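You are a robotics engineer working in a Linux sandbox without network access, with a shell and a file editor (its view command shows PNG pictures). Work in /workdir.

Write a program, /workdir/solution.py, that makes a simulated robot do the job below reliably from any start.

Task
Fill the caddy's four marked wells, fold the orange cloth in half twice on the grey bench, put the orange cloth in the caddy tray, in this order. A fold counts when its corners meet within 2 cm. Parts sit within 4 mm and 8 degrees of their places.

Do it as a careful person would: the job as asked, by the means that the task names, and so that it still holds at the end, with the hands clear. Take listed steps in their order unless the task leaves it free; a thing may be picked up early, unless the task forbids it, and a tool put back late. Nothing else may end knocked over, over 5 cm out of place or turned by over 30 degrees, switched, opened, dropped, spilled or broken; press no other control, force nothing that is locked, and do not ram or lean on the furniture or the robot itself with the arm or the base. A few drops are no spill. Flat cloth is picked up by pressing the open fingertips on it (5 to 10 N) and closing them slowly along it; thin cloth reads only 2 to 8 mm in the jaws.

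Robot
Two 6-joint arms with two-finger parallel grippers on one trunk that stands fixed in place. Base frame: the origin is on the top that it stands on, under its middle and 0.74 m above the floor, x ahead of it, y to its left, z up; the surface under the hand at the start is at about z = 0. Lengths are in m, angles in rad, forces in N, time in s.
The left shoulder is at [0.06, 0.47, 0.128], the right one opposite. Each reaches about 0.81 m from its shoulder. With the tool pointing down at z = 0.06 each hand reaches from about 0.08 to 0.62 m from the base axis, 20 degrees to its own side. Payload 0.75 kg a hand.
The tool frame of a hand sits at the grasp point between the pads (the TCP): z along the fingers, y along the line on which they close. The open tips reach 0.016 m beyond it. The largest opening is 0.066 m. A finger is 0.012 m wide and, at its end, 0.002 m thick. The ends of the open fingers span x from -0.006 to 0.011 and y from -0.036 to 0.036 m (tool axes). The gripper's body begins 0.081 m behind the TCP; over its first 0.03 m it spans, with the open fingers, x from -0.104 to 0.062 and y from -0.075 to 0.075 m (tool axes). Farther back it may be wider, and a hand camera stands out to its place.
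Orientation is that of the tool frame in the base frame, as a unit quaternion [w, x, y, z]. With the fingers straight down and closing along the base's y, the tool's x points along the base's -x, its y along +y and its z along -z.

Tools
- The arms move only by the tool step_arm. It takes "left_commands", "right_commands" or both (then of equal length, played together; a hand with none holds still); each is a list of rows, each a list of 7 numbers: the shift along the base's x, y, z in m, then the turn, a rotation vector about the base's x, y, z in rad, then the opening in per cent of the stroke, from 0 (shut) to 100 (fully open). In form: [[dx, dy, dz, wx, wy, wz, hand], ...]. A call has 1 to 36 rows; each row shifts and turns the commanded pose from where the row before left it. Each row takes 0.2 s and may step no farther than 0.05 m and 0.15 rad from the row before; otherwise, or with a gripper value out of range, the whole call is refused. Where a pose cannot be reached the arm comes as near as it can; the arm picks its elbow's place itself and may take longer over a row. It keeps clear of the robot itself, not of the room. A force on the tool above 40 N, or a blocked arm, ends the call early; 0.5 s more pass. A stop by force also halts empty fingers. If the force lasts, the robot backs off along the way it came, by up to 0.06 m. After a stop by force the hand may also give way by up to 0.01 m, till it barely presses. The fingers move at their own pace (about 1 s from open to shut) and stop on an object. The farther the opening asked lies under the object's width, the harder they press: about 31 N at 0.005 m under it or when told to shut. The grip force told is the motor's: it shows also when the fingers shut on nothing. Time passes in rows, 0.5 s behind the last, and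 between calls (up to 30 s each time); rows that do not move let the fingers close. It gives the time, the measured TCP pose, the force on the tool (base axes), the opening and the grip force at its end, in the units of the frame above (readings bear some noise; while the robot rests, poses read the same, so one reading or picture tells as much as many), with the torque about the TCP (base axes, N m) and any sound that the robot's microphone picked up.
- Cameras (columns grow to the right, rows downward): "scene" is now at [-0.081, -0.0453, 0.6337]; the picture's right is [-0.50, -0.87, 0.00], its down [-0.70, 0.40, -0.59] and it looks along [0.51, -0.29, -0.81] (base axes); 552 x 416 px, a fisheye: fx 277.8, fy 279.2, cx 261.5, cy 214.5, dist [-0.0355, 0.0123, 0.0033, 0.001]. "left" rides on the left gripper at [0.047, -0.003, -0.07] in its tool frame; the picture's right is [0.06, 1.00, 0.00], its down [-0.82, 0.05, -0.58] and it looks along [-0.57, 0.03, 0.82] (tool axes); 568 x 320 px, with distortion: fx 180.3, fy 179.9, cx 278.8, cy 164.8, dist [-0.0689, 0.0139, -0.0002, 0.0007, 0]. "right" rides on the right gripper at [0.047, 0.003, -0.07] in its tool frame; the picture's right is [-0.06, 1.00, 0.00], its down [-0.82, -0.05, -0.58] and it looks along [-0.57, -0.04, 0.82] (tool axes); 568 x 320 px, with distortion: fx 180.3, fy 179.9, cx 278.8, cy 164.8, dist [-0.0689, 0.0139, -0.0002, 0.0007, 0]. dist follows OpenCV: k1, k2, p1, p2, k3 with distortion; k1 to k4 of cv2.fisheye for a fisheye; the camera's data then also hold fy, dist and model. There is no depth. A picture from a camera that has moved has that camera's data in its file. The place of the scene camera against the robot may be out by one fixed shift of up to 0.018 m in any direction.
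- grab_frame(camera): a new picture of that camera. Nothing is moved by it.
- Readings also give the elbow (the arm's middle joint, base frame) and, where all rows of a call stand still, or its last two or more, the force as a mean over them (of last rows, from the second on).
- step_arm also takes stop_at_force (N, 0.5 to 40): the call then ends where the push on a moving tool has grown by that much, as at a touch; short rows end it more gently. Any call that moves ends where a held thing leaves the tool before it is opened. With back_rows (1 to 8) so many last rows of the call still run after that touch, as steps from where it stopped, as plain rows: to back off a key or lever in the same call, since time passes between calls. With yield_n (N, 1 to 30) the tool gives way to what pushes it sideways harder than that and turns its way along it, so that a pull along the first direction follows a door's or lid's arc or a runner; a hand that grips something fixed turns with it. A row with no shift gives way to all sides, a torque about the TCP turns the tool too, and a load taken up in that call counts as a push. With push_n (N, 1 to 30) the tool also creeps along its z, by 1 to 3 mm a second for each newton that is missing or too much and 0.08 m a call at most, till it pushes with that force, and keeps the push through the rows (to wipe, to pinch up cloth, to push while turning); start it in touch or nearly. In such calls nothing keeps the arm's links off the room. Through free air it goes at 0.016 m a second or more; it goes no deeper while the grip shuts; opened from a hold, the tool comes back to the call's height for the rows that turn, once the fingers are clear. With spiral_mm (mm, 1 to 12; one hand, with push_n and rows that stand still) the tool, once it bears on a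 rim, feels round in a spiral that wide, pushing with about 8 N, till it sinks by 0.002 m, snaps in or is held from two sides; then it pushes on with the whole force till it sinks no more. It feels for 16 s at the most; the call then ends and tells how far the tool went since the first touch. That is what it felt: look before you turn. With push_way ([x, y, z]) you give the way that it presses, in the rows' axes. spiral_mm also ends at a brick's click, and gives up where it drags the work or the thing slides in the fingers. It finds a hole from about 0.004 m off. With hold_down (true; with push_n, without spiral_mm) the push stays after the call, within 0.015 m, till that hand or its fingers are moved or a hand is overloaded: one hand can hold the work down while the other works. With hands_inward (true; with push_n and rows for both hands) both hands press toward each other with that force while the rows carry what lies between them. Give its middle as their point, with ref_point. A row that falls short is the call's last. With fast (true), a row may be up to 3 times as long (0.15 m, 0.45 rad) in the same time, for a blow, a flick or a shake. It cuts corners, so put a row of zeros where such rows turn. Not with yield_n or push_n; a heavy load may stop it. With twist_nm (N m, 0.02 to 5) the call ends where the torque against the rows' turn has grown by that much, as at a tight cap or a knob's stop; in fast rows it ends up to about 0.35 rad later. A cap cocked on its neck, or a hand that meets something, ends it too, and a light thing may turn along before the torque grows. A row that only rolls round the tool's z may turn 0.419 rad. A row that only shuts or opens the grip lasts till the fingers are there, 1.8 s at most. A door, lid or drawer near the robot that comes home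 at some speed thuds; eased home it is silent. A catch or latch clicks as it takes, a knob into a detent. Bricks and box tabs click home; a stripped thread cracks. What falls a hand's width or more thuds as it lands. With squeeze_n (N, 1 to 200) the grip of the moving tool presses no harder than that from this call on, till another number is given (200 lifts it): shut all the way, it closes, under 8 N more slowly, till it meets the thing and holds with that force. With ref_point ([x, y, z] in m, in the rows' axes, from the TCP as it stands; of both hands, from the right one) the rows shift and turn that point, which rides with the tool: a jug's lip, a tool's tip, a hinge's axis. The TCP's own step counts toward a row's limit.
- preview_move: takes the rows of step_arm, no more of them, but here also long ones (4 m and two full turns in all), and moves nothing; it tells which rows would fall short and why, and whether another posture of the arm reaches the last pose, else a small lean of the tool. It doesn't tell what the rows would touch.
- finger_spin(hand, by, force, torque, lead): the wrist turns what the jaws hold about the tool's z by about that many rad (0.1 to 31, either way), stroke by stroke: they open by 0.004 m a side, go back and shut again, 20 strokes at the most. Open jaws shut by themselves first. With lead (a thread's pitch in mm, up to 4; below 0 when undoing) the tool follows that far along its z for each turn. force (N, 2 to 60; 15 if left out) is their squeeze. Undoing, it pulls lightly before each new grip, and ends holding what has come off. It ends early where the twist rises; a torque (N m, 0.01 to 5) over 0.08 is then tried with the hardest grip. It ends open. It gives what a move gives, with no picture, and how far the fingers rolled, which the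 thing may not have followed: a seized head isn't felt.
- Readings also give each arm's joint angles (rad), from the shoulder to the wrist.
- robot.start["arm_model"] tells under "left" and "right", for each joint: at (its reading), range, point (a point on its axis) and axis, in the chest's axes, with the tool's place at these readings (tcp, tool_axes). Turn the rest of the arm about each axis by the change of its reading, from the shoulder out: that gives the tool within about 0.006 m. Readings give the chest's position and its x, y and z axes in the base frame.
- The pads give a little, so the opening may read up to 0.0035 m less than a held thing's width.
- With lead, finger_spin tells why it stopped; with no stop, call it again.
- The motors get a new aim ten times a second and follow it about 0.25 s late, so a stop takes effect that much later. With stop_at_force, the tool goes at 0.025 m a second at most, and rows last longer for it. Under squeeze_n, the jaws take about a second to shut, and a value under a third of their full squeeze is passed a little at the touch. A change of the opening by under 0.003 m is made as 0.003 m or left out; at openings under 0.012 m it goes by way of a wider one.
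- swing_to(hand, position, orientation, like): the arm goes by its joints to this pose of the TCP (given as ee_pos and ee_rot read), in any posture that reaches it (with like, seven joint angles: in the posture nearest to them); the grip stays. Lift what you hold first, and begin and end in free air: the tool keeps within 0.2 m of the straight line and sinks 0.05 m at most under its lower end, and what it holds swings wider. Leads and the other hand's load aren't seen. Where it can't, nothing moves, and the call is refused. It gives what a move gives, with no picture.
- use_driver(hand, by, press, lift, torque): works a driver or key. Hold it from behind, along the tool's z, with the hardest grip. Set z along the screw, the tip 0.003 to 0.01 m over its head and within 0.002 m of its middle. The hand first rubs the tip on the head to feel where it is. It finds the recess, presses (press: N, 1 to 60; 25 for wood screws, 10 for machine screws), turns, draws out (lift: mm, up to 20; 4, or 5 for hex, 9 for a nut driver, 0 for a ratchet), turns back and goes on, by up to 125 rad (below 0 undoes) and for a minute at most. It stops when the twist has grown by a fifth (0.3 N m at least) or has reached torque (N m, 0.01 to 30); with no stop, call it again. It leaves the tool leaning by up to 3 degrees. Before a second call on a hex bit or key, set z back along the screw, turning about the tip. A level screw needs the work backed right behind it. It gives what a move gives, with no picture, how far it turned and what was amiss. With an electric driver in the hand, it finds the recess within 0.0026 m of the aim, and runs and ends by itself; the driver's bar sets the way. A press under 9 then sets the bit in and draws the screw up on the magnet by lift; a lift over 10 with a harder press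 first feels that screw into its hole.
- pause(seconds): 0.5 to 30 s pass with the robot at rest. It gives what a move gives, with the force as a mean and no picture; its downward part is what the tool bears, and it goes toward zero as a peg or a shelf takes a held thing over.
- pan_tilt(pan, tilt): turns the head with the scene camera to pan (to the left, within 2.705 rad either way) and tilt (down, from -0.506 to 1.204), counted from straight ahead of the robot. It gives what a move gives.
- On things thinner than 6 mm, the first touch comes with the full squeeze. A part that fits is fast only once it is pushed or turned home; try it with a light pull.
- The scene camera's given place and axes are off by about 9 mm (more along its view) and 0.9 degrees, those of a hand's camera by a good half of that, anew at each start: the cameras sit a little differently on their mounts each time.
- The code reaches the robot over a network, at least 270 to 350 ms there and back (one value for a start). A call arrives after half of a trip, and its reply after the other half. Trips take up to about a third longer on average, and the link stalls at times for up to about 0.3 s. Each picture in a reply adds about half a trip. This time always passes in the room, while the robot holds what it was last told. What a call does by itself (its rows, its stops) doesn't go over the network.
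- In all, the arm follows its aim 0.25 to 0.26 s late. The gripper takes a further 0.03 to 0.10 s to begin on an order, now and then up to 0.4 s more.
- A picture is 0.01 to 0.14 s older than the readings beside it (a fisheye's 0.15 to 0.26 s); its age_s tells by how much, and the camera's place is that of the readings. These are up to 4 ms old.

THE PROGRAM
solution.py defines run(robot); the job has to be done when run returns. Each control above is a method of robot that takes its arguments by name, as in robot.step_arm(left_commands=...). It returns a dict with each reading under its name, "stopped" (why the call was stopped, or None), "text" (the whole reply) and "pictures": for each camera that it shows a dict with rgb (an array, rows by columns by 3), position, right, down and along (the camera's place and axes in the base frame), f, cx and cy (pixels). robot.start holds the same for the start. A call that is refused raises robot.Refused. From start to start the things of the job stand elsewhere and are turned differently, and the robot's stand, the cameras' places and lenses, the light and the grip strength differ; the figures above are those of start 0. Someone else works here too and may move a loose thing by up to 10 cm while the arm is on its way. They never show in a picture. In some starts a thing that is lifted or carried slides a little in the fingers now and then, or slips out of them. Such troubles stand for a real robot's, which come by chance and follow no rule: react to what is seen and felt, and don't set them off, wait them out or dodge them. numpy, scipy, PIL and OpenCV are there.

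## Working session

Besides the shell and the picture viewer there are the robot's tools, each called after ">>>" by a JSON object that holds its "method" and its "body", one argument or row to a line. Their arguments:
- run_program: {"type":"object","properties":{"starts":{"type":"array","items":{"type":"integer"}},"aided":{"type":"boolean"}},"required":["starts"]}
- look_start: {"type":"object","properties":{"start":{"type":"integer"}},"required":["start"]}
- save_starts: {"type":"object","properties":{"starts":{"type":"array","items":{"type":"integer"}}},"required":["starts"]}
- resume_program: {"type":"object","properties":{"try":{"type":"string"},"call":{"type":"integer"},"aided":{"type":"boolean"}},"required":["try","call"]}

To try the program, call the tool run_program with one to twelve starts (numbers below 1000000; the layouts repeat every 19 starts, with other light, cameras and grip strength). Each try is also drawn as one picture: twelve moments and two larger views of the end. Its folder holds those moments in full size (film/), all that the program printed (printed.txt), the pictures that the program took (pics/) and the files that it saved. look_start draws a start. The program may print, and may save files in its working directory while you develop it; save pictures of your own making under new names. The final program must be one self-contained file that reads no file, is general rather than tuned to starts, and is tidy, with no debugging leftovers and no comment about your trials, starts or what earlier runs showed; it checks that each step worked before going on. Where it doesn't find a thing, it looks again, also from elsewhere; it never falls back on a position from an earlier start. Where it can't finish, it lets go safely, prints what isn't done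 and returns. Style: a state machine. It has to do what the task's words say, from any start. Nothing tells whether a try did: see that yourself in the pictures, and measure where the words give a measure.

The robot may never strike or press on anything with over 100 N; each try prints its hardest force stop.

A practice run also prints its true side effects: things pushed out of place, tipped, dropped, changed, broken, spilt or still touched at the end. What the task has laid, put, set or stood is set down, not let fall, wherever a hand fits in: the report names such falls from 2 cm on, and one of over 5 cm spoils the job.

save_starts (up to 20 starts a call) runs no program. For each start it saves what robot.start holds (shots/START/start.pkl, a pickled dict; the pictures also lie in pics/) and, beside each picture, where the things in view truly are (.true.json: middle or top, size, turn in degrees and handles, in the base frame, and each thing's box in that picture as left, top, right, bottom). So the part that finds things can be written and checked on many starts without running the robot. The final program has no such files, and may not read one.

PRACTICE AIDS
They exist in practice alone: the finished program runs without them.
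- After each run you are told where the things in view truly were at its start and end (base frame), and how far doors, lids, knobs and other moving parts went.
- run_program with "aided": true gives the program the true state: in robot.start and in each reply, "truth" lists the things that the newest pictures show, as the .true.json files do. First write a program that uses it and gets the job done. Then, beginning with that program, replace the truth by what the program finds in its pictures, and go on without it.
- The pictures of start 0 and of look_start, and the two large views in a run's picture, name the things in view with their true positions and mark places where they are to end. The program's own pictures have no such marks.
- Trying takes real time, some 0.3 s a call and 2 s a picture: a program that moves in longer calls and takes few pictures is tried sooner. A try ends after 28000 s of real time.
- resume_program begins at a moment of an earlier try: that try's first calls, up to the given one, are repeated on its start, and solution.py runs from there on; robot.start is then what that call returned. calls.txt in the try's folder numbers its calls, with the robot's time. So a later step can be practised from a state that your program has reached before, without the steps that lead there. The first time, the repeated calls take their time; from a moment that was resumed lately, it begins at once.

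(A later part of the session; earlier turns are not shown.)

```bash
cd /workdir; wc -l dev/*; cat dev/p9_fold.py
```

```text
     6 dev/build.sh
    28 dev/e1.py
    33 dev/e2.py
   116 dev/lib0.py
   232 dev/p1_base.py
   349 dev/p2_vision.py
   221 dev/p3_arms.py
    68 dev/p4_parts.py
   190 dev/p5_cloth.py
    46 dev/p7_dbg.py
   439 dev/p8_job.py
   580 dev/p9_fold.py
    30 dev/x_air.py
    53 dev/x_c.py
    42 dev/x_cr.py
    67 dev/x_d.py
    15 dev/x_drop.py
    65 dev/x_edge.py
    54 dev/x_fast.py
    87 dev/x_flip.py
   223 dev/x_fold.py
    36 dev/x_iron.py
    26 dev/x_lay.py
    38 dev/x_lev.py
    61 dev/x_mid.py
    48 dev/x_mid2.py
    48 dev/x_one.py
    42 dev/x_one2.py
    46 dev/x_one3.py
    31 dev/x_p2.py
    63 dev/x_pinch.py
    56 dev/x_rel.py
     9 dev/x_res.py
   112 dev/x_scoop.py
    47 dev/x_two.py
  3607 total
# ---------------------------------------------------------------- the cloth's part of the job

AHEAD, LEFT = way(0.0), way(np.pi / 2)
NEAR, MIDDLE, FAR = 0.15, 0.365, 0.62       # along the lane in which the cloth is worked
# Ways of the fingertips that hold the cloth, as distance from the lane's middle toward the robot and height:
# to hang it up, to lay its lower half down, and to lay all of it down.
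HANG = ((0.175, 0.31), (0.175, 0.29))
TRAIL = ((0.175, 0.27), (0.115, 0.24), (0.025, 0.215), (-0.075, 0.125), (-0.115, 0.11), (-0.075, 0.105))
SPREAD = ((-0.175, 0.31), (-0.175, 0.27), (-0.075, 0.22), (0.06, 0.07))
STOW = ((-0.12, 0.042), (-0.03, 0.04), (0.05, 0.025), (0.05, 0.014))     # the same from the tray's middle
CLOSING = np.linspace(JAWS, 0.0, 9)[1:]     # the openings of a pinch, row by row
CLOTH_TRIES = 24
LAYER = 0.001                               # the cloth's thickness under a fingertip

FLIP = ((0.03, 0.055), (0.0, 0.095), (0.07, 0.105))     # the same from the pinch, to raise half of the strip
# The last of the way, with the fingers' pitch. It is shallow enough for the cloth to come down taut.
LANDING = ((-0.063, 0.062, 0.3), (-0.027, 0.032, PITCH), (0.0, 0.016, PITCH))
GATHER = 0.004                              # how far a pinch draws a corner in
UNROLL = 0.037                              # how far a pinched edge unrolls from the fingertips
ASIDE = 0.006                               # a top layer is laid that far to the left, as what follows draws it back
PIN = 0.12                                  # with the jaws that slanted, only the inner fingertip presses on the cloth
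SPINE_BITE = 0.04                           # the width of the folded cloth that is gathered to carry it

Hold = namedtuple("Hold", "origin along span")      # both hands hold an edge across a track
Lead = namedtuple("Lead", "edge goal facing depth")     # to bring the edge of a folded cloth to a goal, facing a way


class Job(Wells):

    def __init__(self, robot):
        super().__init__(robot)
        self.tilts = {hand: [] for hand in HANDS}
        self.drift = np.zeros(3)        # where the hands find the cloth against where the scene camera has it
        self.lane = None
        self.outline = self.plans = self.lead = self.hold = self.insets = self.targets = None
        self.way_back = None            # the state that lays the held cloth down again after a setback
        self.creases = []               # for each fold made, the way that its crease faces
        self.drags = []                 # from where to where corners have been dragged since the cloth was lifted

    # ------------------------------------------------------------ seeing the cloth

    def see_cloth(self):
        """Takes the cloth's outline from the scene camera, and finds the strip of bench that has most room for it."""
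        view = self.overview()
        self.map_clutter(view, but_cloth=True)
        view.free = ~np.any([part.cover(view, pose, 0.01) for part, pose in self.parts.items()], 0)
        view.origin = view.origin + self.drift
        self.outline = Outline(view, np.array([0.36, 0.12, 0.0]), 0.36, 0.002)
        show(self.outline, self.outline.corners(), name="s")  #D
        self.clutter[:, :2] += self.drift[:2]
        self.correct_caddy()
        obstacles = self.obstacles()
        beside = obstacles[(obstacles[:, 0] > 0.15) & (obstacles[:, 0] < 0.54)]
        ys = np.arange(0.0, 0.17, 0.005)
        room = (np.abs(beside[:, 1] - ys[:, None]) - beside[:, 2]).min(1)
        self.lane = ys[np.argmax(np.minimum(room, 0.2) - 0.01 * ys)]
        log("lane", self.lane, room.max(), self.drift)  #D

    def see_corner(self, hand, corner, reach, merge=0.0):
        """The corner as a hand's camera shows it, within reach of where it was expected. Tips that near are merged."""
        outline = Outline(self.arms.look(hand), corner.tip, 0.11, 0.001)
        found = outline.corners(0.035) if corner.score > VAGUE else [
            corner._replace(tip=point) for point in outline.points[outline.seen]]
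        found = [c for c in found if np.linalg.norm(c.tip - corner.tip) < reach and c.inward @ corner.inward > 0.7]
        show(outline, found[:3], [corner.tip], "h")  #D
        if not found:
            raise Setback("the cloth's corner is not where it was")
        best = max(found, key=lambda c: c.score - np.linalg.norm(c.tip - corner.tip) / reach)
        return best._replace(tip=np.mean([c.tip for c in found if np.linalg.norm(c.tip - best.tip) <= merge], 0))

    def sight(self, plans):
        """Looks at each hand's corner from two heights. How the corner seems to shift tells how the hand truly leans."""
        arms, sighted = self.arms, {}
        self.reach_for({hand: (pinch_at(plan)[0] + 0.1 * plan.axes[:, 2] / plan.axes[2, 2], plan.axes)
                        for hand, plan in plans.items()}, STROKE)
        far = {hand: plan._replace(corner=self.see_corner(hand, plan.corner, 0.05)) for hand, plan in plans.items()}
        heights = {hand: arms.pose[hand][0][2] for hand in plans}
        arms.move({hand: [(pinch_at(plan)[0] + 0.025 * UP, plan.axes)] for hand, plan in far.items()}, 0.025, 1.0)
        for hand, (cost, before, axes) in far.items():
            corner = self.see_corner(hand, before, 0.02)
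            slope = (before.tip - corner.tip) / (heights[hand] - arms.pose[hand][0][2])
            across = axes[:, 1] @ turn(outward(hand, corner.tip) * UP)
            if min(before.score, corner.score) > 0.4 and np.linalg.norm(slope) < 0.15:
                self.tilts[hand].append((across, slope @ axes[:, 1]))
            tilt = self.tilt(hand, corner.tip, axes)
            log("corner", hand, round(before.score, 2), round(corner.score, 2), corner.tip, "off", (1000 * (corner.tip - plans[hand].corner.tip)).round(), "vis %.1f used %.1f" % (np.degrees(slope @ axes[:, 1]), np.degrees(tilt @ axes[:, 1])), "true", near_truth(corner.tip))  #D
            corner = corner._replace(tip=corner.tip - 0.025 * tilt)
            sighted[hand] = Pinch(cost, corner, turn(np.cross(tilt, UP)) @ axes)
        self.drift += 0.5 * np.mean([sighted[hand].corner.tip - plans[hand].corner.tip for hand in plans], 0)
        return sighted

    def tilt(self, hand, point, axes):
        """How a hand truly leans along the line of its jaws, from its sightings; later ones count more."""
        rows = np.array([np.r_[across[:2], slope] for across, slope in self.tilts[hand]]).reshape(-1, 3)
        rows = np.vstack([rows * 0.7 ** np.arange(len(rows))[::-1, None], 0.15 * np.eye(2, 3)])
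        across = axes[:, 1] @ turn(outward(hand, point) * UP)
        return np.linalg.lstsq(rows[:, :2], rows[:, 2], rcond=None)[0] @ across[:2] * axes[:, 1]

    def see_targets(self, guesses, reach):
        """Finds the corners of the lower half, for the held ones to meet; tells which hands saw theirs."""
        seen = {}
        for hand, guess in guesses.items():
            with suppress(Setback):
                seen[hand] = self.see_corner(hand, guess._replace(score=1.0), reach, 0.026)
        off = sum(seen[hand].tip - guesses[hand].tip for hand in seen)
        self.targets = {hand: seen.get(hand, guess._replace(tip=guess.tip + off)) for hand, guess in guesses.items()}
        log("SEEN", list(seen))  #D
        log("LOWER", len(seen), [(round(c.score, 2), c.tip, near_truth(c.tip)) for c in self.targets.values()])  #D
        return list(seen)

    # ------------------------------------------------------------ handling the cloth

    def reach_for(self, goals, opening):
        """Takes each hand, its jaws that far open, to a pose over whatever stands between."""
        paths = {}
        for hand, goal in goals.items():
            self.arms.opening[hand] = opening
            poses = route(hand, self.arms.pose[hand], goal, hand_points(STROKE), self.obstacles())
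            paths[hand] = poses + poses[-1:] * (4 - len(poses))
        self.arms.move(paths, 0.045)

    def slide(self, paths, force):
        """Presses the fingertips on the cloth at each path's first pose and draws it along through the others."""
        arms = self.arms
        arms.move({hand: [(poses[0][0] + 0.009 * UP, poses[0][1])] for hand, poses in paths.items()}, 0.02, 1.0)
        arms.touch(paths, force)
        arms.move({hand: [(level(point, arms.aim[hand][0][2]), axes) for point, axes in poses[1:]]
                   for hand, poses in paths.items()}, 0.015, 0.0, push_n=force, push_way=[0, 0, -1])
        arms.aim.update({hand: arms.pose[hand] for hand in paths})
        arms.shift({hand: 0.08 * UP for hand in paths}, 0.03)

    def open_out(self, outs, opening):
        """Opens fingers that rest on the cloth. The inner fingertip stays and pins all layers, the outer one moves out."""
        arms, turns = self.arms, {}
        T("pressed"); log("  tips", [arms.point(h, TIP) for h in HANDS], [round(arms.pose[h][1][2, 1] * np.sign(arms.pose[h][1][:, 1] @ o), 3) for h, o in outs.items()])  #D
        ramp = np.r_[0.0, 0.0, np.linspace(0.012, opening, 8)]
        for hand, out in outs.items():
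            jaws = arms.pose[hand][1][:, 1]
            lack = np.clip(PIN - jaws[2] * np.sign(jaws @ out), -0.1, 0.1)
            turns[hand] = np.outer(np.arange(len(ramp)) == 0, lack * np.cross(out, UP))
        arms.press({hand: np.maximum(ramp, arms.opening[hand]) for hand in outs}, 5, turns=turns,
                   shifts={hand: np.outer(np.diff(ramp, prepend=0.0) / 2, out) for hand, out in outs.items()})
        T("opened"); log("  tips", [arms.point(h, TIP) for h in HANDS], [round(arms.pose[h][1][2, 1] * np.sign(arms.pose[h][1][:, 1] @ o), 3) for h, o in outs.items()])  #D

    def iron(self, hold):
        """Strokes the kinks that the pinches have left out over the cloth's edge, and presses that edge flat."""
        arms, (middle, out, span) = self.arms, hold
        poses = abreast(middle - 0.022 * out, out, span + 0.016, -PIN)
        arms.opening.update({hand: 0.004 for hand in HANDS})
        arms.move({hand: [(tcp + height * UP, axes) for height in (0.05, 0.05, 0.05, 0.012)]
                   for hand, (tcp, axes) in poses.items()}, 0.02, 1.0)
        arms.touch(HANDS, 5)
        self.open_out({hand: out for hand in HANDS}, 0.048)
        arms.press({hand: [arms.opening[hand]] * 4 for hand in HANDS}, 5,
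                   turns={hand: np.outer([1, 1, 0, 0], 0.11 * np.cross(UP, out)) for hand in HANDS})
        T("tamped")  #D
        arms.shift({hand: 0.06 * UP for hand in HANDS}, 0.03)
        T("ironed"); [snap(arms.look(h), "w") for h in HANDS if V.get("snap")]  #D

    def pinch(self, poses, sweeps, layers):
        """Gathers an edge of so many layers. The inner fingertip pins it, and the outer one sweeps in along the bench."""
        arms = self.arms
        goals = {hand: tcp + 0.007 * UP for hand, (tcp, _) in poses.items()}
        arms.opening.update({hand: JAWS for hand in poses})
        arms.move({hand: [(goals[hand], axes)] for hand, (_, axes) in poses.items()}, 0.01, 1.0)
        arms.settle(goals, np.zeros(3), np.array([0.003, 0.003, 0.006]))
        arms.touch(poses, 7)
        arms.level_jaws(poses, 7)
        for hand in poses: log("touch", hand, (1000 * (arms.pose[hand][0] - poses[hand][0]) @ poses[hand][1]).round(1))  #D
        dips = np.diff(LAYER * layers / np.maximum(np.r_[JAWS, CLOSING - 0.008], 0.014))
        for _ in range(4):
            rest = CLOSING < max(0.004, min(map(arms.gap, poses)) - 0.003)
            try:
                arms.press({hand: CLOSING[rest] for hand in poses}, 7,
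                           shifts={hand: JAWS / 2 / len(CLOSING) * sweep for hand, sweep in sweeps.items()},
                           turns={hand: np.outer(dips[rest], np.cross(sweep, UP)) for hand, sweep in sweeps.items()})
                break
            except Setback:
                pass
        arms.grip({hand: 0.0 for hand in poses}, 2)
        for hand in poses: log("closed", hand, (1000 * (arms.pose[hand][0] - poses[hand][0]) @ poses[hand][1]).round(1), arms.gap(hand))  #D

    def pinch_edge(self, layers):
        """Pinches both ends of the planned edge and peels it off the bench; gives the pinches and their spots."""
        arms, plans = self.arms, self.sight(self.plans)
        T("before")  #D
        self.pinch({hand: pinch_at(plan) for hand, plan in plans.items()},
                   {hand: sweep_of(plan) for hand, plan in plans.items()}, layers)
        spots = {hand: level(arms.point(hand, TIP)) for hand in HANDS}
        self.insets = {hand: (spots[hand] - plan.corner.tip) @ facing(plan.axes) - GATHER for hand, plan in plans.items()}
        arms.shift({hand: 0.035 * UP + 0.02 * sweep_of(plan) for hand, plan in plans.items()}, 0.015)
        T("peeled"); log("PINCH", round(1000 * np.linalg.norm(spots["left"] - spots["right"])), self.insets, [round(p.corner.score, 2) for p in plans.values()])  #D
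        try:
            self.check_hold(HANDS)
        except Setback:
            arms.shift({hand: -0.016 * UP - 0.03 * sweep_of(plan) for hand, plan in plans.items()}, 0.01)
            self.let_go({hand: -sweep_of(plan) for hand, plan in plans.items()})
            raise
        return plans, spots["left"], spots["right"]

    def check_hold(self, hands):
        for hand in hands: log("HOLD", hand, self.arms.gap(hand), self.arms.squeeze(hand), near_truth(self.arms.point(hand, TIP)))  #D
        if not all(self.arms.gap(hand) > 0.0006 and self.arms.squeeze(hand) > 2.5 for hand in hands):
            raise Setback("the cloth is not in the fingers")

    def check_bare(self, corner):
        """Looks whether a layer has stayed behind where the strip's open corner lay."""
        view, along = self.arms.look("left"), self.hold.along
        snap(view, "w")  #D
        spots = view.project([corner.tip + a * along + b * np.cross(along, UP)
                              for a, b in product(np.linspace(0.0, 0.035, 8), np.linspace(0.0, 0.05, 9))])
        log("BARE", view.holds(view.mask("orange") & view.free, spots).mean(), view.holds(view.free, spots).mean())  #D
        if view.holds(view.mask("orange") & view.free, spots).mean() > 0.1:
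            raise Setback("a layer of the cloth has stayed behind")

    def carry_edge(self, hold, stations, step, **options):
< truncated lines 253-353 >
...03
        score = min(plan.corner.score for plan in plans.values())
        ripples = 0.0 if score <= VAGUE or span < most - 0.06 else 0.03 if score > 0.3 else 0.012
        self.hold = Hold(level([MIDDLE, self.lane]), -AHEAD, min(span + ripples, most))
        self.way_back, self.tries["lay"] = self.spread_cloth, 0
        place = (left + right) / 2 + 0.06 * sweep_of(plans["left"])
        self.carry_edge(self.hold, [(np.clip(MIDDLE - place[0], -0.12, 0.12), 0.18)], 0.025)
        whole = ripples and span + ripples > most - 0.004 * self.tries["lift"]
        flat = self.outline.area > (0.95 - 0.04 * self.tries["lift"]) * SIDE ** 2
        return self.lay_half if whole and flat else self.spread_cloth

    def spread_cloth(self):
        """Lays all of the hanging cloth down again."""
        origin, along, span = hold = self.hold
        self.carry_edge(hold, [((self.arms.point("left", TIP) - origin) @ along, 0.2), SPREAD[0]], 0.035, rest=6)
        self.carry_edge(hold, SPREAD[1:], 0.02)
        self.lay_edge(Hold(origin + 0.135 * along, along, span), LANDING[1:])
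        return self.survey_cloth

    # ------------------------------------------------------------ folding

    def guess_targets(self, distance):
        """Where the corners of the lower half should be, if they are that far ahead of the fingertips."""
        along, guesses = self.hold.along, {}
        for hand in HANDS:
            tip, inside = level(self.arms.point(hand, TIP)), facing(self.arms.pose[hand][1])
            guesses[hand] = Corner(1.0, tip + distance * along - self.insets[hand] * inside, unit(inside - along))
        return guesses

    def lay_half(self):
        """Lays the hanging cloth's lower half on the bench, and looks whether its corners have come to lie flat."""
        self.tries["lay"] += 1
        self.carry_edge(self.hold, HANG, 0.035, rest=6)
        self.check_hold(HANDS)
        T("hang")  #D
        self.carry_edge(self.hold, TRAIL, 0.02)
        T("short"); log("  tips", [self.arms.point(h, TIP) for h in HANDS])  #D
        self.check_hold(HANDS)
        if len(self.see_targets(self.guess_targets(0.14), 0.06)) == 2 and self.lies_flat():
            return self.close_fold
        return self.lay_half if self.tries["lay"] < 2 else self.spread_cloth

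    def lies_flat(self):
        """Whether the lower corners are the ends of a whole side. Each new lift makes the cloth's edges rougher."""
        left, right = self.targets.values()
        return (abs(np.linalg.norm(left.tip - right.tip) - SIDE) < 0.03
                and min(left.score, right.score) > 0.4 / self.tries["lift"] ** 1.5)

    def aim_fold(self):
        """The hold at whose origin the fingertips have to let go for the held corners to meet the lower ones.

        The strip may trail askew from the hands; these then have to arrive as their own mirror image."""
        (origin, along, span), (left, right) = self.hold, (corner.tip for corner in self.targets.values())
        axis = unit((left + right) / 2 - origin)
        along = 2 * (along @ axis) * axis - along if self.creases else unit(np.cross(right - left, UP))
        across = np.cross(UP, along) * np.sign(along[0])
        by_left = left - (self.insets["left"] + span / 2) * across
        by_right = right + (self.insets["right"] + span / 2) * across
        middle = by_left if self.creases else (by_left + by_right) / 2
        log("AIM", (1000 * middle).round(), round(np.degrees(bearing(along))))  #D
        return Hold(middle + ASIDE * across - UNROLL * along, along, span)

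    def close_fold(self):
        """Lays the held corners on those of the lower half, which is watched on the way, as it may slide."""
        for station, reach in zip(LANDING, (0.05, 0.03)):
            self.carry_edge(self.aim_fold(), [station], 0.012, trust=1.0)
            T("high"); log("  tips", [self.arms.point(h, TIP) for h in HANDS])  #D
            self.check_hold(HANDS)
            self.see_targets(self.targets, reach)
        hold = self.aim_fold()
        self.creases.append(-hold.along)
        self.lay_edge(hold, LANDING[-1:])
        T("FOLD%d" % len(self.creases)); [snap(self.arms.look(h), "w") for h in HANDS]  #D
        if V.get("stop") == len(self.creases): return None  #D
        return self.survey_cloth

    def lift_strip(self):
        """Takes the strip up by both corners of its near end, with both layers."""
        end = self.lead.edge
        along, poses = -end.out, abreast(end.middle, -end.out, END_SPAN)
        self.plans = {hand: Pinch(0.0, corner, poses[hand][1]) for hand, corner in zip(HANDS, (end.left, end.right))}
        plans, left, right = self.pinch_edge(2)
        self.hold, self.way_back = Hold((left + right) / 2, along, np.linalg.norm(left - right)), self.lay_strip
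        self.carry_edge(self.hold, [(0.035, 0.045)], 0.02)
        T("up")  #D
        self.check_hold(HANDS)
        self.check_bare(plans["left"].corner)
        return self.raise_strip

    def lay_strip(self):
        """Takes the strip's end back down."""
        origin, along, span = self.hold
        self.lay_edge(Hold(origin - 0.01 * along, -along, span), [(-0.04, 0.05), (0.0, 0.016)])
        return self.survey_cloth

    def raise_strip(self):
        """Draws the strip toward the robot, raises its held half, and looks for its other end."""
        origin, along, span = self.hold
        self.hold = Hold(origin + (NEAR - origin[0]) * along, along, span)
        self.carry_edge(self.hold, FLIP, 0.02)
        T("over"); log("  tips", [self.arms.point(h, TIP) for h in HANDS])  #D
        self.see_targets(self.guess_targets(0.143), 0.06)
        return self.close_fold

    # ------------------------------------------------------------ moving the folded cloth

    def course(self):
        """The places of the folded cloth's middle and the ways that its leading edge faces, from here to the goal."""
        edge, goal, facing_there, depth = self.lead
        angle, shares = np.clip(wrap(bearing(facing_there) - bearing(edge.out)), -1.9, 1.9), np.linspace(0, 1, 7)
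        begin, end = edge.middle - depth / 2 * edge.out, goal - depth / 2 * facing_there
        log("TURN", round(np.degrees(angle)), begin, end)  #D
        self.creases = [turn(angle * UP) @ crease for crease in self.creases]
        return begin + np.outer(shares ** 1.5, end - begin), np.array([turn(s * angle * UP) @ edge.out for s in shares])

    def press_path(self, hand, spots, outs):
        """The cost and poses of the best way for a hand to press on these spots, its jaws along these directions."""
        obstacles, options = self.obstacles(), []
        for flip, lean in product((np.pi / 2, -np.pi / 2), (0.0, 0.3, -0.3, 0.55, -0.55)):
            poses, costs = [], []
            for spot, out in zip(spots, outs):
                axes = tool_axes(bearing(out) + flip, lean)
                axes = turn(np.cross(self.tilt(hand, spot, axes), UP)) @ axes
                leant = within_reach(hand, spot - axes @ TIP, axes, 0.575)[1]
                poses.append((spot - leant @ TIP, leant))
                costs.append(min(room_cost(hand, *poses[-1], obstacles), 20) + 10 * np.linalg.norm(turn_between(axes, leant)))
            wraps = np.abs(np.diff([spin_of(hand, pose) for pose in poses])).max() > 3
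            options.append((max(costs) + np.mean(costs) + 2 * lean ** 2 + 50 * wraps, poses))
        return min(options, key=first)

    def shove(self, paths, opening, force):
        self.reach_for({hand: (poses[0][0] + 0.06 * UP, poses[0][1]) for hand, poses in paths.items()}, opening)
        self.slide(paths, force)

    def turn_strip(self):
        """Presses on the strip near both ends, and slides and turns it as a whole, keeping it taut."""
        (spots, outs), options = self.course(), []
        ends = np.linspace(0.092, 0.096, len(outs))[:, None] * outs
        for side in (1, -1):
            left, right = self.press_path("left", spots + side * ends, outs), self.press_path("right", spots - side * ends, outs)
            crossed = (side * outs[:, 1]).min() < -0.45 or not all(map(apart, left[1], right[1]))
            options.append((left[0] + right[0] + 50 * crossed, {"left": left[1], "right": right[1]}))
        log("  costs", [round(o[0], 1) for o in options])  #D
        self.shove(min(options, key=first)[1], 0.004, 6)
        return self.survey_cloth

    def turn_square(self):
        """Presses the open fingers on the middle of the folded cloth, and slides and turns it as a whole."""
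        spots, outs = self.course()
        cost, poses, hand = min(((*self.press_path(hand, spots, outs), hand) for hand in HANDS), key=first)
        log("  cost", hand, round(cost, 1))  #D
        self.shove({hand: poses}, STROKE, 8)
        return self.survey_cloth

    def spine_pose(self, point, out):
        """The right hand's pose with the fingertips at a point and the jaws about along a direction, clear of the parts."""
        obstacles, options = self.obstacles(), []
        for skew, lean in product((0.0, 0.2, 0.4), (0.0, 0.15, 0.3, 0.45, 0.6)):
            axes = tool_axes(bearing(out) + np.pi / 2 + skew, lean)
            axes = within_reach("right", point - axes @ TIP, axes, 0.57)[1]
            cost = min(room_cost("right", point - axes @ TIP, axes, obstacles[obstacles[:, 3] > 0.03]), 20)
            options.append((cost + 2 * lean ** 2 + 10 * skew ** 2 + 100 * axes[2, 1] ** 2, axes))
        cost, axes = min(options, key=first)
        log("  spine", round(cost, 1), round(np.degrees(lean_of(axes))), round(np.degrees(axes[2, 1])))  #D
        return point - axes @ TIP, axes

    def take_square(self):
        """Pinches the folded cloth by the middle of its spine."""
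        arms, hand, edge = self.arms, "right", self.lead.edge
        tcp, axes = self.spine_pose(edge.middle, edge.out)
        self.reach_for({hand: (tcp + 0.08 * axes[:, 2] / axes[2, 2], axes)}, STROKE)
        outline = Outline(arms.look(hand), edge.middle, 0.16, 0.001)
        show(outline, outline.corners(), [edge.middle], "h")  #D
        offsets = outline.points[outline.seen] - edge.middle
        spine = offsets[(np.abs(np.cross(edge.out, offsets)[:, 2]) < 0.03) & (np.abs(offsets @ edge.out) < 0.05)]
        if len(spine) < 10:
            raise Setback("the folded cloth is not where it was")
        spot = edge.middle + (np.median(spine @ edge.out) + JAWS / 2 - SPINE_BITE) * edge.out
        axes = turn(np.cross(self.tilt(hand, spot, axes), UP)) @ axes
        T("before")  #D
        self.pinch({hand: (spot - axes @ TIP, axes)}, {hand: -edge.out}, 4)
        arms.shift({hand: 0.03 * UP}, 0.015)
        T("pinched"); snap(arms.look(hand), "w")  #D
        self.check_hold([hand])
        return self.stow_cloth

    def stow_cloth(self):
        """Draws the cloth over the tray's wall and sets it down beyond the middle, so that its tail comes in too."""
        arms, hand, pull = self.arms, "right", self.lead.facing
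        tray = level(self.caddy.at(Caddy.TRAY))
        log("CARRY", tray, pull)  #D
        for distance, height in STOW:
            arms.move({hand: [self.spine_pose(tray + distance * pull + height * UP, pull)]}, 0.012, 1.0)
            T("carry")  #D
        arms.work_jaws({hand: [0.01, 0.018, 0.026]}, {hand: np.tile(0.004 * pull, (3, 1))})
        arms.shift({hand: 0.12 * UP}, 0.03)
        T("STOWED")  #D
        return self.check_tray

    def check_tray(self):
        """From above, a cloth that lies in the tray has the caddy all round it. Any other is slid farther in."""
        arms, hand, tray = self.arms, "right", level(self.caddy.at(Caddy.TRAY))
        self.tries["tray"] += 1
        self.reach_for({hand: (tray + 0.17 * UP - 0.07 * AHEAD, tool_axes(0.0))}, STROKE)
        view = arms.look(hand)
        view.free &= ~np.any([part.cover(view, pose, 0.012) for part, pose in self.parts.items()], 0)
        outline = Outline(view, tray, 0.2, 0.001)
        snap(view, "w")  #D
        plan = outline.plan
        teal = plan.lay(view, view.mask("teal")) * plan.fill(self.caddy.outline(margin=0.04)) > 0.5
        rim = np.float32(hull(plan.points[teal] if teal.sum() > 2000 else self.caddy.outline()))
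        outside = outline.points[[cv2.pointPolygonTest(rim, point[:2], True) < -0.002 for point in outline.points]]
        log("TRAY", len(outside), outline.seen.mean().round(2), round(outline.area / SIDE ** 2, 2), outline.middle - tray, truth("caddy tray"), truth() and truth()["centre"]); T("END")  #D
        self.stowed = len(outside) < 4 and np.linalg.norm(outline.middle - tray) < 0.05
        if np.linalg.norm(outline.middle - tray) > 0.1:
            self.tries["tray"] = 0
            return self.survey_cloth
        if self.stowed or self.tries["tray"] > 3:
            return self.survey
        inward = unit(outline.middle - outside.mean(0)) if len(outside) else unit(tray - outline.middle)
        spots = [outline.middle + distance * inward + 0.006 * UP for distance in (0.01, 0.03)]
        self.shove({hand: [self.spine_pose(spot, self.lead.facing) for spot in spots]}, 0.02, 4)
        return self.check_tray

    # ------------------------------------------------------------ setbacks

    def free_cloth(self):
        """Lays down whatever of the cloth is still held, and lets go."""
        arms, way_back, self.way_back = self.arms, self.way_back, None
        if way_back:
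            return way_back
        shut = [hand for hand in HANDS if arms.opening[hand] == 0]
        if shut:
            arms.move({hand: [(level(arms.pose[hand][0], 0.04), arms.pose[hand][1])] for hand in shut}, 0.02)
            arms.grip({hand: 0.03 for hand in shut}, 3)
        arms.shift({hand: 0.06 * UP for hand in HANDS}, 0.03)
        return self.check_tray if self.tries["tray"] else self.survey_cloth

    def report(self):
        """Prints what is left undone."""
        undone = [f"the {part.name} is not in its well" for part in PARTS if part not in self.seated]
        undone += ["the cloth is not folded twice"] * (len(self.creases) < 2)
        undone += ["the cloth is not in the tray"] * (not self.stowed)
        print("Not done: " + "; ".join(undone) if undone else "Done.")

    def run(self, state=None):
        state = state or self.survey
        began = time.time()  #D
        while state and self.tries["setback"] < SETBACKS + 5:
            if time.time() - began > V.get("cap", 2300) and state == self.survey_cloth: break  #D
            log("== STATE", state.__name__, self.arms.reply["t"], self.move and self.move.part.name)  #D
            try:
                state = state()
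            except (Setback, self.arms.robot.Refused) as setback:
                log("SETBACK", setback)  #D
                self.tries["setback"] += 1
                state = self.free_cloth if self.tries["cloth"] and self.held is None else self.recover
        T("LAST")  #D
        self.report()


def run(robot):
    robot = Spy(robot)  #D
    Job(robot).run()
```

```bash
cd /workdir; sed -n 192,300p dev/p9_fold.py
```

```text
        T("peeled"); log("PINCH", round(1000 * np.linalg.norm(spots["left"] - spots["right"])), self.insets, [round(p.corner.score, 2) for p in plans.values()])  #D
        try:
            self.check_hold(HANDS)
        except Setback:
            arms.shift({hand: -0.016 * UP - 0.03 * sweep_of(plan) for hand, plan in plans.items()}, 0.01)
            self.let_go({hand: -sweep_of(plan) for hand, plan in plans.items()})
            raise
        return plans, spots["left"], spots["right"]

    def check_hold(self, hands):
        for hand in hands: log("HOLD", hand, self.arms.gap(hand), self.arms.squeeze(hand), near_truth(self.arms.point(hand, TIP)))  #D
        if not all(self.arms.gap(hand) > 0.0006 and self.arms.squeeze(hand) > 2.5 for hand in hands):
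            raise Setback("the cloth is not in the fingers")

    def check_bare(self, corner):
        """Looks whether a layer has stayed behind where the strip's open corner lay."""
        view, along = self.arms.look("left"), self.hold.along
        snap(view, "w")  #D
        spots = view.project([corner.tip + a * along + b * np.cross(along, UP)
                              for a, b in product(np.linspace(0.0, 0.035, 8), np.linspace(0.0, 0.05, 9))])
        log("BARE", view.holds(view.mask("orange") & view.free, spots).mean(), view.holds(view.free, spots).mean())  #D
        if view.holds(view.mask("orange") & view.free, spots).mean() > 0.1:
            raise Setback("a layer of the cloth has stayed behind")

    def carry_edge(self, hold, stations, step, **options):
        """Takes the edge that both hands hold along a track, through stations of distance, height and any pitch."""
        origin, along, span = hold
        poses = [abreast(origin + distance * along + height * UP, along, span, *pitch) for distance, height, *pitch in stations]
        self.arms.move({hand: [pose[hand] for pose in poses] for hand in HANDS}, step, **options)

    def let_go(self, outs):
        """Opens each pinch and draws the fingers back; the outer one unrolls the cloth's edge as it goes."""
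        arms, self.way_back = self.arms, None
        jaws = {hand: arms.aim[hand][1][:, 1] * np.sign(arms.aim[hand][1][:, 1] @ out) for hand, out in outs.items()}
        arms.work_jaws({hand: [0.012, 0.024, 0.036] for hand in outs},
                       {hand: np.tile(-0.002 * jaws[hand], (3, 1)) for hand in outs})
        T("parted")  #D
        arms.shift({hand: 0.05 * np.cross(jaws[hand], np.cross(UP, out)) for hand, out in outs.items()}, 0.02)
        T("free"); [snap(self.arms.look(h), "w") for h in HANDS if V.get("snap")]  #D

    def lay_edge(self, hold, stations):
        """Brings the held edge down to a track's origin through these stations, lets it go and lays it flat."""
        arms = self.arms
        self.carry_edge(hold, stations, 0.01, trust=1.0)
        arms.settle({hand: tcp + axes @ TIP for hand, (tcp, axes) in arms.aim.items()}, TIP, np.array([0.003, 0.003, 0.004]), 2)
        T("down"); log("  tips", [self.arms.point(h, TIP) for h in HANDS], [self.arms.gap(h) for h in HANDS])  #D
        self.let_go({hand: hold.along for hand in HANDS})
        self.iron(hold)

    # ------------------------------------------------------------ deciding what the cloth needs

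    def survey_cloth(self):
        self.tries["cloth"] += 1
        self.see_cloth()
        log("AREA", round(self.outline.area / SIDE ** 2, 2), len(self.creases), [(round(s.flaw), round(1000 * s.span)) for s in self.outline.sides()], [(round(float(e.flaw), 1), round(np.degrees(bearing(e.out)))) for e in self.outline.hems(9)[:2]]); T("survey")  #D
        while self.creases and not self.outline.is_folded(len(self.creases)):
            log("UNDONE")  #D
            self.creases.pop()
        if self.tries["cloth"] > CLOTH_TRIES or self.tries["setback"] >= SETBACKS:
            return None
        return (self.judge_open, self.judge_strip, self.judge_square)[len(self.creases)]

    def judge_open(self):
        """A cloth that shows a whole side is taken up by it. Any other is dragged, or lifted by a part of a side."""
        dragged = len(self.drags) >= (1 if self.tries["lift"] else 3)
        for edge in self.outline.hems() + (self.outline.stretches()[:3] if dragged else []):
            self.plans = pinch_pair(edge, self.obstacles())
            if self.plans:
                log("PAIR", round(edge.flaw, 1), round(1000 * edge.span), round(np.degrees(bearing(edge.out))), [(round(p.cost, 1), round(np.degrees(bearing(facing(p.axes)))), round(np.degrees(lean_of(p.axes)))) for p in self.plans.values()])  #D
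                return self.lift_cloth
        return self.drag_cloth

    def judge_strip(self):
        """The strip is folded away from the robot, with the first crease on the right."""
        end = max(self.outline.sides(), key=lambda side: side.out @ np.cross(self.creases[0], UP))
        along, obstacles = -end.out, self.obstacles()
        goals = np.array([[0.21, self.lane + y, 0.0] for y in np.arange(-0.04, 0.06, 0.01)])
        costs = np.minimum([flip_cost(goal, AHEAD, obstacles) for goal in goals], 15)
        self.lead = Lead(end, goals[gaussian_filter1d(costs, 1.5, mode="nearest").argmin()], -AHEAD, SIDE)
        log("ENDCOST", flip_cost(end.middle, along, obstacles), end.middle, along, self.lead.goal, costs.min())  #D
        ready = along[0] > 0.95 and flip_cost(end.middle, along, obstacles) < costs.min() + 5
        return self.lift_strip if ready else self.turn_strip

    def judge_square(self):
        """The folded cloth is brought up beside the tray, with its spine, the first crease, ahead."""
        edge = max(self.outline.sides(), key=lambda side: side.out @ self.creases[0])
        pull = way(self.caddy.yaw) * -np.sign(self.caddy.axes[1, 0])
        self.lead = Lead(edge, level(self.caddy.at(Caddy.TRAY)) - 0.17 * pull, pull, SIDE / 2)
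        ready = edge.out @ pull > 0.95 and np.linalg.norm(edge.middle - self.lead.goal) < 0.04
        return self.take_square if ready else self.turn_square

    # ------------------------------------------------------------ opening the cloth

    def drag_cloth(self):
        """Drags a corner along the bench to an end of the lane, which draws the cloth open."""
        arms, hand, middle, options = self.arms, "left", self.outline.middle, []
        ends = [corner.tip for hem in self.outline.hems() for corner in (hem.left, hem.right)]
        for corner, far in product(self.outline.corners(), (False, True)):
            goal = np.array([FAR, self.lane, 0.0] if far else [NEAR, min(self.lane, 0.06), 0.0])
            gain = np.linalg.norm(goal - middle) - np.linalg.norm(corner.tip - middle)
            out = unit(corner.tip - middle) @ unit(goal - middle)
            useful = not self.drags if far else any(np.allclose(corner.tip, end) for end in ends)
            repeats = sum(np.linalg.norm(np.r_[corner.tip, goal] - drag) < 0.05 for drag in self.drags)
            cost = 2 * (1 - out) ** 2 - 5 * corner.score - 50 * min(gain, 0.15) - 4 * useful + 4 * repeats
            cost += 20 * (np.linalg.norm(goal - corner.tip) < (0.18 if far else 0.05))
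            options.append((cost, corner, goal))
        _, corner, goal = min(options, key=first)
        self.drags.append(np.r_[corner.tip, goal])
        log("DRAG", round(corner.score, 2), corner.tip, goal)  #D
```

```bash
cd /workdir; cat dev/p3_arms.py; cat dev/p7_dbg.py
```

```text
# ---------------------------------------------------------------- the robot

class Setback(Exception):
    """A step did not go as planned."""


class Arms:
    """Moves the soft arms to absolute poses, closing the loop on their readings, and takes pictures."""

    def __init__(self, robot):
        self.robot, self.reply = robot, robot.start
        self.pose, self.opening, self.mount, self.offsets = {}, {}, {}, {}
        self.take(robot.start)
        self.aim = dict(self.pose)
        for hand in HANDS:
            tcp, axes = self.pose[hand]
            view = View(robot.start["pictures"][hand])
            self.opening[hand] = STROKE if self.gap(hand) > 0.05 else 0.0
            self.mount[hand] = ((view.origin - tcp) @ axes, view.axes @ axes)
            self.offsets[hand] = [finger_offset(view, tcp, axes, self.gap(hand))]

    def take(self, reply):
        self.reply = reply
        for hand in HANDS:
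            w, x, y, z = reply[hand + "_ee_rot"]
            self.pose[hand] = (np.array(reply[hand + "_ee_pos"], float), Rotation.from_quat([x, y, z, w]).as_matrix())

    def gap(self, hand):
        return self.reply[hand + "_finger_gap"]

    def squeeze(self, hand):
        return self.reply[hand + "_finger_force"]

    def point(self, hand, local):
        tcp, axes = self.pose[hand]
        return tcp + axes @ local

    def play(self, rows, **options):
        """Plays rows of (shift, turn, opening in m); a stop that was not asked for is a setback."""
        for begin in range(0, len(next(iter(rows.values()))), 36):
            commands = {hand + "_commands": [[*map(float, row[:6]), float(np.clip(100 * row[6] / STROKE, 0, 100))]
                                             for row in rows[hand][begin:begin + 36]] for hand in rows}
            self.take(self.robot.step_arm(**commands, **options))
            if self.reply["stopped"]:
                log("STOP", self.reply["stopped"])  #D
                self.aim.update({hand: self.pose[hand] for hand in rows})
                if "spiral_mm" in options:
                    return
                raise Setback(self.reply["stopped"])

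    def move(self, paths, step=0.04, trust=0.5, rest=0, **options):
        """Runs each hand through its list of poses. The share trust of the present lag is taken to last."""
        rows = {hand: [] for hand in paths}
        for hand in paths:
            (aim, axes), (tcp, read) = self.aim[hand], self.pose[hand]
            self.aim[hand] = (aim + trust * (tcp - aim), turn(trust * turn_between(axes, read)) @ axes)
        for goals in zip(*paths.values()):
            goals = [within_reach(hand, *goal) for hand, goal in zip(paths, goals)]
            legs = {hand: np.r_[goal - self.aim[hand][0], turn_between(self.aim[hand][1], axes)]
                    for hand, (goal, axes) in zip(paths, goals)}
            count = 1 + int(max(max(np.linalg.norm(leg[:3]) / step, np.linalg.norm(leg[3:]) / 0.14)
                                for leg in legs.values()))
            for hand, goal in zip(paths, goals):
                rows[hand] += [np.r_[legs[hand] / count, self.opening[hand]]] * count
                self.aim[hand] = goal
        for hand in paths:
            rows[hand] += [np.r_[np.zeros(6), self.opening[hand]]] * rest
        self.play(rows, **options)
        for hand in paths: log("   move", hand, self.aim[hand][0], "lag", (1000 * (self.pose[hand][0] - self.aim[hand][0])).round(1), np.degrees(turn_between(self.aim[hand][1], self.pose[hand][1])).round(1), "F", self.reply[hand + "_wrist_force"], self.gap(hand), self.squeeze(hand))  #D
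        if any(np.linalg.norm(self.aim[hand][0] - self.pose[hand][0]) > 0.05 for hand in paths):
            log(self.reply["text"])  #D
            self.aim.update({hand: self.pose[hand] for hand in paths})
            raise Setback("the arm fell short of its aim")

    def shift(self, shifts, step=0.04, **options):
        """Shifts the command of each hand by so much, whatever its lag."""
        self.move({hand: [(self.aim[hand][0] + by, self.aim[hand][1])] for hand, by in shifts.items()},
                  step=step, trust=0.0, **options)

    def jacobian(self, hand):
        """The shift and turn of the tool (rows) for a turn of each joint (columns)."""
        (tcp, axes), elbow = self.pose[hand], np.array(self.reply[hand + "_elbow"])
        wrist = tcp - WRIST_TO_TCP * axes[:, 2]
        fore, across = unit(wrist - elbow), way(outward(hand, wrist) + np.pi / 2)
        joints = ((UP, SHOULDER[hand]), (across, SHOULDER[hand]), (across, elbow),
                  (fore, wrist), (unit(np.cross(fore, axes[:, 2])), wrist), (axes[:, 2], wrist))
        return np.array([np.r_[np.cross(axis, tcp - point), axis] for axis, point in joints]).T

    def run_up(self, hand, by):
        """Poses to the command shifted by so much, with each joint arriving the way it turns when the tool sinks."""
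        jacobian, (aim, axes) = self.jacobian(hand), self.aim[hand]
        sides = np.sign(np.linalg.lstsq(jacobian, np.r_[-UP, 0, 0, 0], rcond=None)[0] + [0.2, 9, 0, 0.1, 0, 0.1])
        back = -jacobian @ (sides * SLACK)
        return [(aim + by + back[:3], turn(back[3:]) @ axes)] * 2 + [(aim + by, axes)]

    def settle(self, goals, local, tolerance, tries=3, run_up=False):
        """Nudges the hands until the point local (tool axes) of each reads at its goal.

        A run-up takes the play out of the joints, so that the hand can go on straight down from there."""
        for attempt in range(tries):
            misses = {hand: goal - self.point(hand, local) for hand, goal in goals.items()}
            log("   settle", [(1000 * m).round(1) for m in misses.values()])  #D
            if all(np.linalg.norm(miss / tolerance) < 1 for miss in misses.values()) and (attempt or not run_up):
                return
            misses = {hand: miss * min(1, 0.02 / np.linalg.norm(miss)) for hand, miss in misses.items()}
            if run_up:
                self.move({hand: self.run_up(hand, miss) for hand, miss in misses.items()}, 0.014, 0.0)
            else:
                self.shift(misses, 0.008)

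    def grip(self, openings, rows=1):
        """Changes the openings over so many rows."""
        self.work_jaws({hand: np.linspace(self.opening[hand], goal, rows + 1)[1:] for hand, goal in openings.items()})

    def work_jaws(self, ramps, shifts=None, turns=None, **options):
        """Takes the jaws of each hand through a series of openings, with a shift and a turn of the fingertips for each."""
        rows = {hand: np.c_[np.zeros((len(ramp) + 1, 6)), [*ramp, ramp[-1]]] for hand, ramp in ramps.items()}
        for hand, series in rows.items():
            aim, axes = self.aim[hand]
            series[:-1, 3:6] = turns[hand] if turns else 0.0
            series[:-1, :3] = np.cross(axes @ TIP, series[:-1, 3:6]) + (shifts[hand] if shifts else 0.0)
            self.aim[hand] = (aim + series[:, :3].sum(0), turn(series[:, 3:6].sum(0)) @ axes)
            self.opening[hand] = ramps[hand][-1]
        self.play(rows, **options)
        for hand in ramps: log("   grip", hand, self.gap(hand), self.squeeze(hand), self.pose[hand][0], self.reply[hand + "_wrist_force"])  #D

    def touch(self, hands, force):
        """Lets the hands sink until they press down with that force."""
        for _ in range(12):
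            before = {hand: self.pose[hand][0][2] for hand in hands}
            self.press({hand: [self.opening[hand]] * 3 for hand in hands}, force)
            if all(before[hand] - self.pose[hand][0][2] < 0.003 for hand in hands):
                return
        raise Setback("the hand found nothing to rest on")

    def press(self, ramps, force, **options):
        """Works the jaws while the hands keep pressing down."""
        try:
            self.work_jaws(ramps, push_n=force, push_way=[0, 0, -1], **options)
        finally:
            for hand in ramps:
                self.aim[hand] = (self.pose[hand][0] - (0 if self.reply["stopped"] else 0.008) * UP, self.aim[hand][1])

    def level_jaws(self, hands, force):
        """Rocks each hand both ways on its open fingertips, and leaves it where it stands lowest: on both of them."""
        pivots = {hand: unit(np.cross(self.aim[hand][1][:, 1], UP)) for hand in hands}
        ramps, heights = {hand: [self.opening[hand]] * 3 for hand in hands}, []
        for angle in (-ROCK, 2 * ROCK):
            self.press(ramps, force, turns={hand: np.outer([0.5, 0.5, 0], angle * pivots[hand]) for hand in hands})
            heights.append({hand: self.point(hand, TIP)[2] for hand in hands})
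        misses = {hand: np.clip((heights[0][hand] - heights[1][hand]) / self.opening[hand], -ROCK, ROCK) for hand in hands}
        self.press(ramps, force, turns={hand: np.outer([0.5, 0.5, 0], (misses[hand] - ROCK) * pivots[hand]) for hand in hands})
        for hand in hands: log("level", hand, [round(1000 * h[hand], 1) for h in heights], round(1000 * self.point(hand, TIP)[2], 1), "miss %.3f y_z %.3f" % (misses[hand], self.pose[hand][1][2, 1]))  #D

    def look(self, camera):
        """A picture; that of a hand has its mounting error taken out and the fingers marked."""
        view = View(self.robot.grab_frame(camera=camera)["pictures"][camera])
        if camera in HANDS:
            place, facing = self.mount[camera]
            axes = Rotation.from_matrix(view.axes.T @ facing).as_matrix()
            tcp, offsets = view.origin - axes @ place, self.offsets[camera]
            self.pose[camera] = (tcp, axes)
            if len(offsets) < 3 and self.gap(camera) > STROKE - 0.001:
                offsets.append(finger_offset(view, tcp, axes, self.gap(camera)))
                log("offsets", offsets)  #D
            view.origin = view.origin - axes @ max(offsets, key=lambda offset: offset[1])[0]
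            view.free = ~finger_cover(view, tcp, axes, self.gap(camera))
        return view

    def head(self, pan, tilt):
        self.take(self.robot.pan_tilt(pan=pan, tilt=tilt))


# ---------------------------------------------------------------- room for the hands

def hand_points(gap):
    """Points on the outside of a gripper with its camera (tool axes)."""
    sections = [(0.016, -0.002, 0.008, 0.002), (0.002, -0.008, 0.013, 0.007), (-0.012, -0.012, 0.016, 0.011),
                (-0.026, -0.016, 0.019, 0.016), (-0.04, -0.02, 0.023, 0.021), (-0.053, -0.024, 0.03, 0.034),
                (-0.07, -0.024, 0.03, 0.04)]
    fingers = [[x, side * (gap / 2 + y), z] for z, back, front, thick in sections
               for x in (back, front) for y in (0, thick) for side in (-1, 1)]
    body = [[x, y, -0.085] for x in np.linspace(-0.104, 0.062, 8) for y in np.linspace(-0.075, 0.075, 7)
            if x > -0.05 or abs(y) < 0.03]
    camera = [[x, y, z] for x, z in ((0.035, -0.06), (0.05, -0.062), (0.066, -0.08)) for y in (-0.022, 0, 0.022)]
    return np.array(fingers + body + camera)


def clearance(points, obstacles):
    """Least distance of points from the bench's back wall and from obstacles, rows of (x, y, radius, top)."""
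    beside = np.linalg.norm(points[:, None, :2] - obstacles[:, :2], axis=2) - obstacles[:, 2]
    above = points[:, 2:] - obstacles[:, 3]
    apart = np.where((beside > 0) & (above > 0), np.hypot(beside, above), np.maximum(beside, above))
    return min(apart.min(), WALL_X - points[:, 0].max())


def apart(left, right, margin=0.025):
    """Whether the two grippers keep clear of each other in these poses."""
    a, b = (tcp + hand_points(STROKE) @ axes.T for tcp, axes in (left, right))
    return np.linalg.norm(a[:, None] - b, axis=2).min() > margin


def spin_of(hand, pose):
    """How far the hand is turned from having its camera on the shoulder's side."""
    return wrap(bearing(np.cross(pose[1][:, 1], UP)) - outward(hand, pose[0]))


def route(hand, start, goal, points, obstacles, margin=0.025):
    """Poses up, across and down that keep points (tool axes) clear of the obstacles and the wrist within its roll."""
    stops, spins = [start, goal], (spin_of(hand, start), spin_of(hand, goal))
    if abs(spins[0] - spins[1]) > 1.5:
        middle = (start[0] + goal[0]) / 2
        stops.insert(1, (middle, tool_axes(outward(hand, middle) + np.mean(spins), 0.2, outward(hand, middle))))
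    sweep = np.vstack([a[0] + t * (b[0] - a[0]) + points @ (turn(t * turn_between(a[1], b[1])) @ a[1]).T
                       for a, b in zip(stops, stops[1:]) for t in np.linspace(0, 1, 14)])
    lift = max(0.0, margin - sweep[:, 2].min())
    for obstacle in obstacles[obstacles[:, 3] < TALL]:
        near = np.linalg.norm(sweep[:, :2] - obstacle[:2], axis=1) < obstacle[2] + margin
        lift = max(lift, obstacle[3] + margin - sweep[near, 2].min(initial=1.0))
    return [(point + lift * UP, axes) for point, axes in stops] + [goal]

import time, pickle  #D
np.set_printoptions(precision=4, suppress=True, linewidth=220)  #D
DBG = dict(n=0, file=None, truth=None, count=0)  #D
def log(*a):  #D
    DBG["file"] = DBG["file"] or open("log.txt", "w")  #D
    print(f"#{DBG['n']}", *a, file=DBG["file"], flush=True)  #D
def draw(view, pixels, save=False, colour=(0, 255, 255), k=2):  #D
    if not hasattr(view, "im"): view.im = cv2.resize(np.uint8(np.clip(view.rgb * 170, 0, 255))[..., ::-1].copy(), None, fx=k, fy=k, interpolation=cv2.INTER_CUBIC)  #D
    for p in np.clip(pixels, -999, 999): cv2.circle(view.im, (int((p[0] + .5) * k), int((p[1] + .5) * k)), 1, colour, -1)  #D
    cv2.imwrite(f"d{DBG['n']:04d}.jpg", view.im)  #D
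def keep(name, image): cv2.imwrite(f"{name}{DBG['n']:04d}.jpg", image)  #D
class Spy:  #D
    def __init__(s, robot): s.r, s.start, s.Refused, s.f = robot, robot.start, robot.Refused, open("data.pkl", "wb"); DBG["truth"] = robot.start.get("truth"); s.fix()  #D
    def fix(s):  #D
        if "left" not in (s.start.get("pictures") or {}) or "right" not in s.start["pictures"] or "left_ee_pos" not in s.start:  #D
            s.start = dict(s.pause(seconds=0.5)); s.start["pictures"] = {h: s.grab_frame(camera=h)["pictures"][h] for h in HANDS}  #D
    def __getattr__(s, name):  #D
        def call(**k):  #D
            r = getattr(s.r, name)(**k); DBG["n"] += 1  #D
            if r.get("truth"): DBG["truth"] = r["truth"]  #D
            q = {a: v for a, v in r.items() if a != "pictures"}; q["pictures"] = {c: {a: v for a, v in p.items() if a != "rgb"} for c, p in (r.get("pictures") or {}).items()}  #D
            pickle.dump(dict(n=DBG["n"], name=name, k=k, r=q), s.f); s.f.flush()  #D
            return r  #D
        return call  #D
def truth(name="orange cloth"): return next((t for t in DBG["truth"] or [] if t["name"] == name), None)  #D
def show(outline, corners=(), marks=(), name="c"):  #D
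    plan = outline.plan; k = 420 / plan.size; im = cv2.resize(np.uint8(np.clip(plan.lay(outline.view, outline.view.rgb) * 170, 0, 255))[..., ::-1].transpose(1, 0, 2)[::-1, ::-1].copy(), None, fx=k, fy=k, interpolation=cv2.INTER_CUBIC)  #D
    px = lambda p: tuple(int(v) for v in (plan.size - 0.5 - plan.cells(p)[::-1]) * k)  #D
    for i, c in enumerate(corners):  #D
        cv2.line(im, px(c.tip), px(c.tip - 0.015 * c.inward), (255, 0, 0), 1); cv2.putText(im, f"{c.score:.2f}"[1:], px(c.tip - 0.02 * c.inward), 0, 0.4, (255, 0, 0), 1)  #D
    for m in marks: cv2.circle(im, px(m), 4, (0, 0, 255), 1)  #D
    t = truth()  #D
    if t:  #D
        for i, c in enumerate(t["own_corners"]): cv2.putText(im, str(i), tuple(np.add(px(np.array(c)), (-4, 4))), 0, 0.4, (0, 110, 0), 1)  #D
        log("TRUTH", t["lies_open"], np.array(t["own_corners"]).ravel())  #D
    keep(name, im)  #D
def snap(view, name): keep(name, cv2.cvtColor(np.uint8(np.clip(view.rgb * 170, 0, 255)), cv2.COLOR_RGB2BGR))  #D
def T(tag):  #D
    t = truth()  #D
    if t:  #D
        c = np.array(t["own_corners"]); d = np.linalg.norm(c[:, None] - c, axis=2) * 1000  #D
        log("T", tag, t["lies_open"], t["top_z"], " ".join(str(np.round(1000 * p).astype(int)) for p in c), "meet", sorted(int(d[i, j]) for i in range(4) for j in range(i) if d[i, j] < 70))  #D
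def near_truth(p):  #D
    t = truth()  #D
    if t:  #D
        c = np.array(t["own_corners"]) - p; i = np.linalg.norm(c, axis=1).argmin(); return int(i), np.round(1000 * c[i]).astype(int)  #D
```

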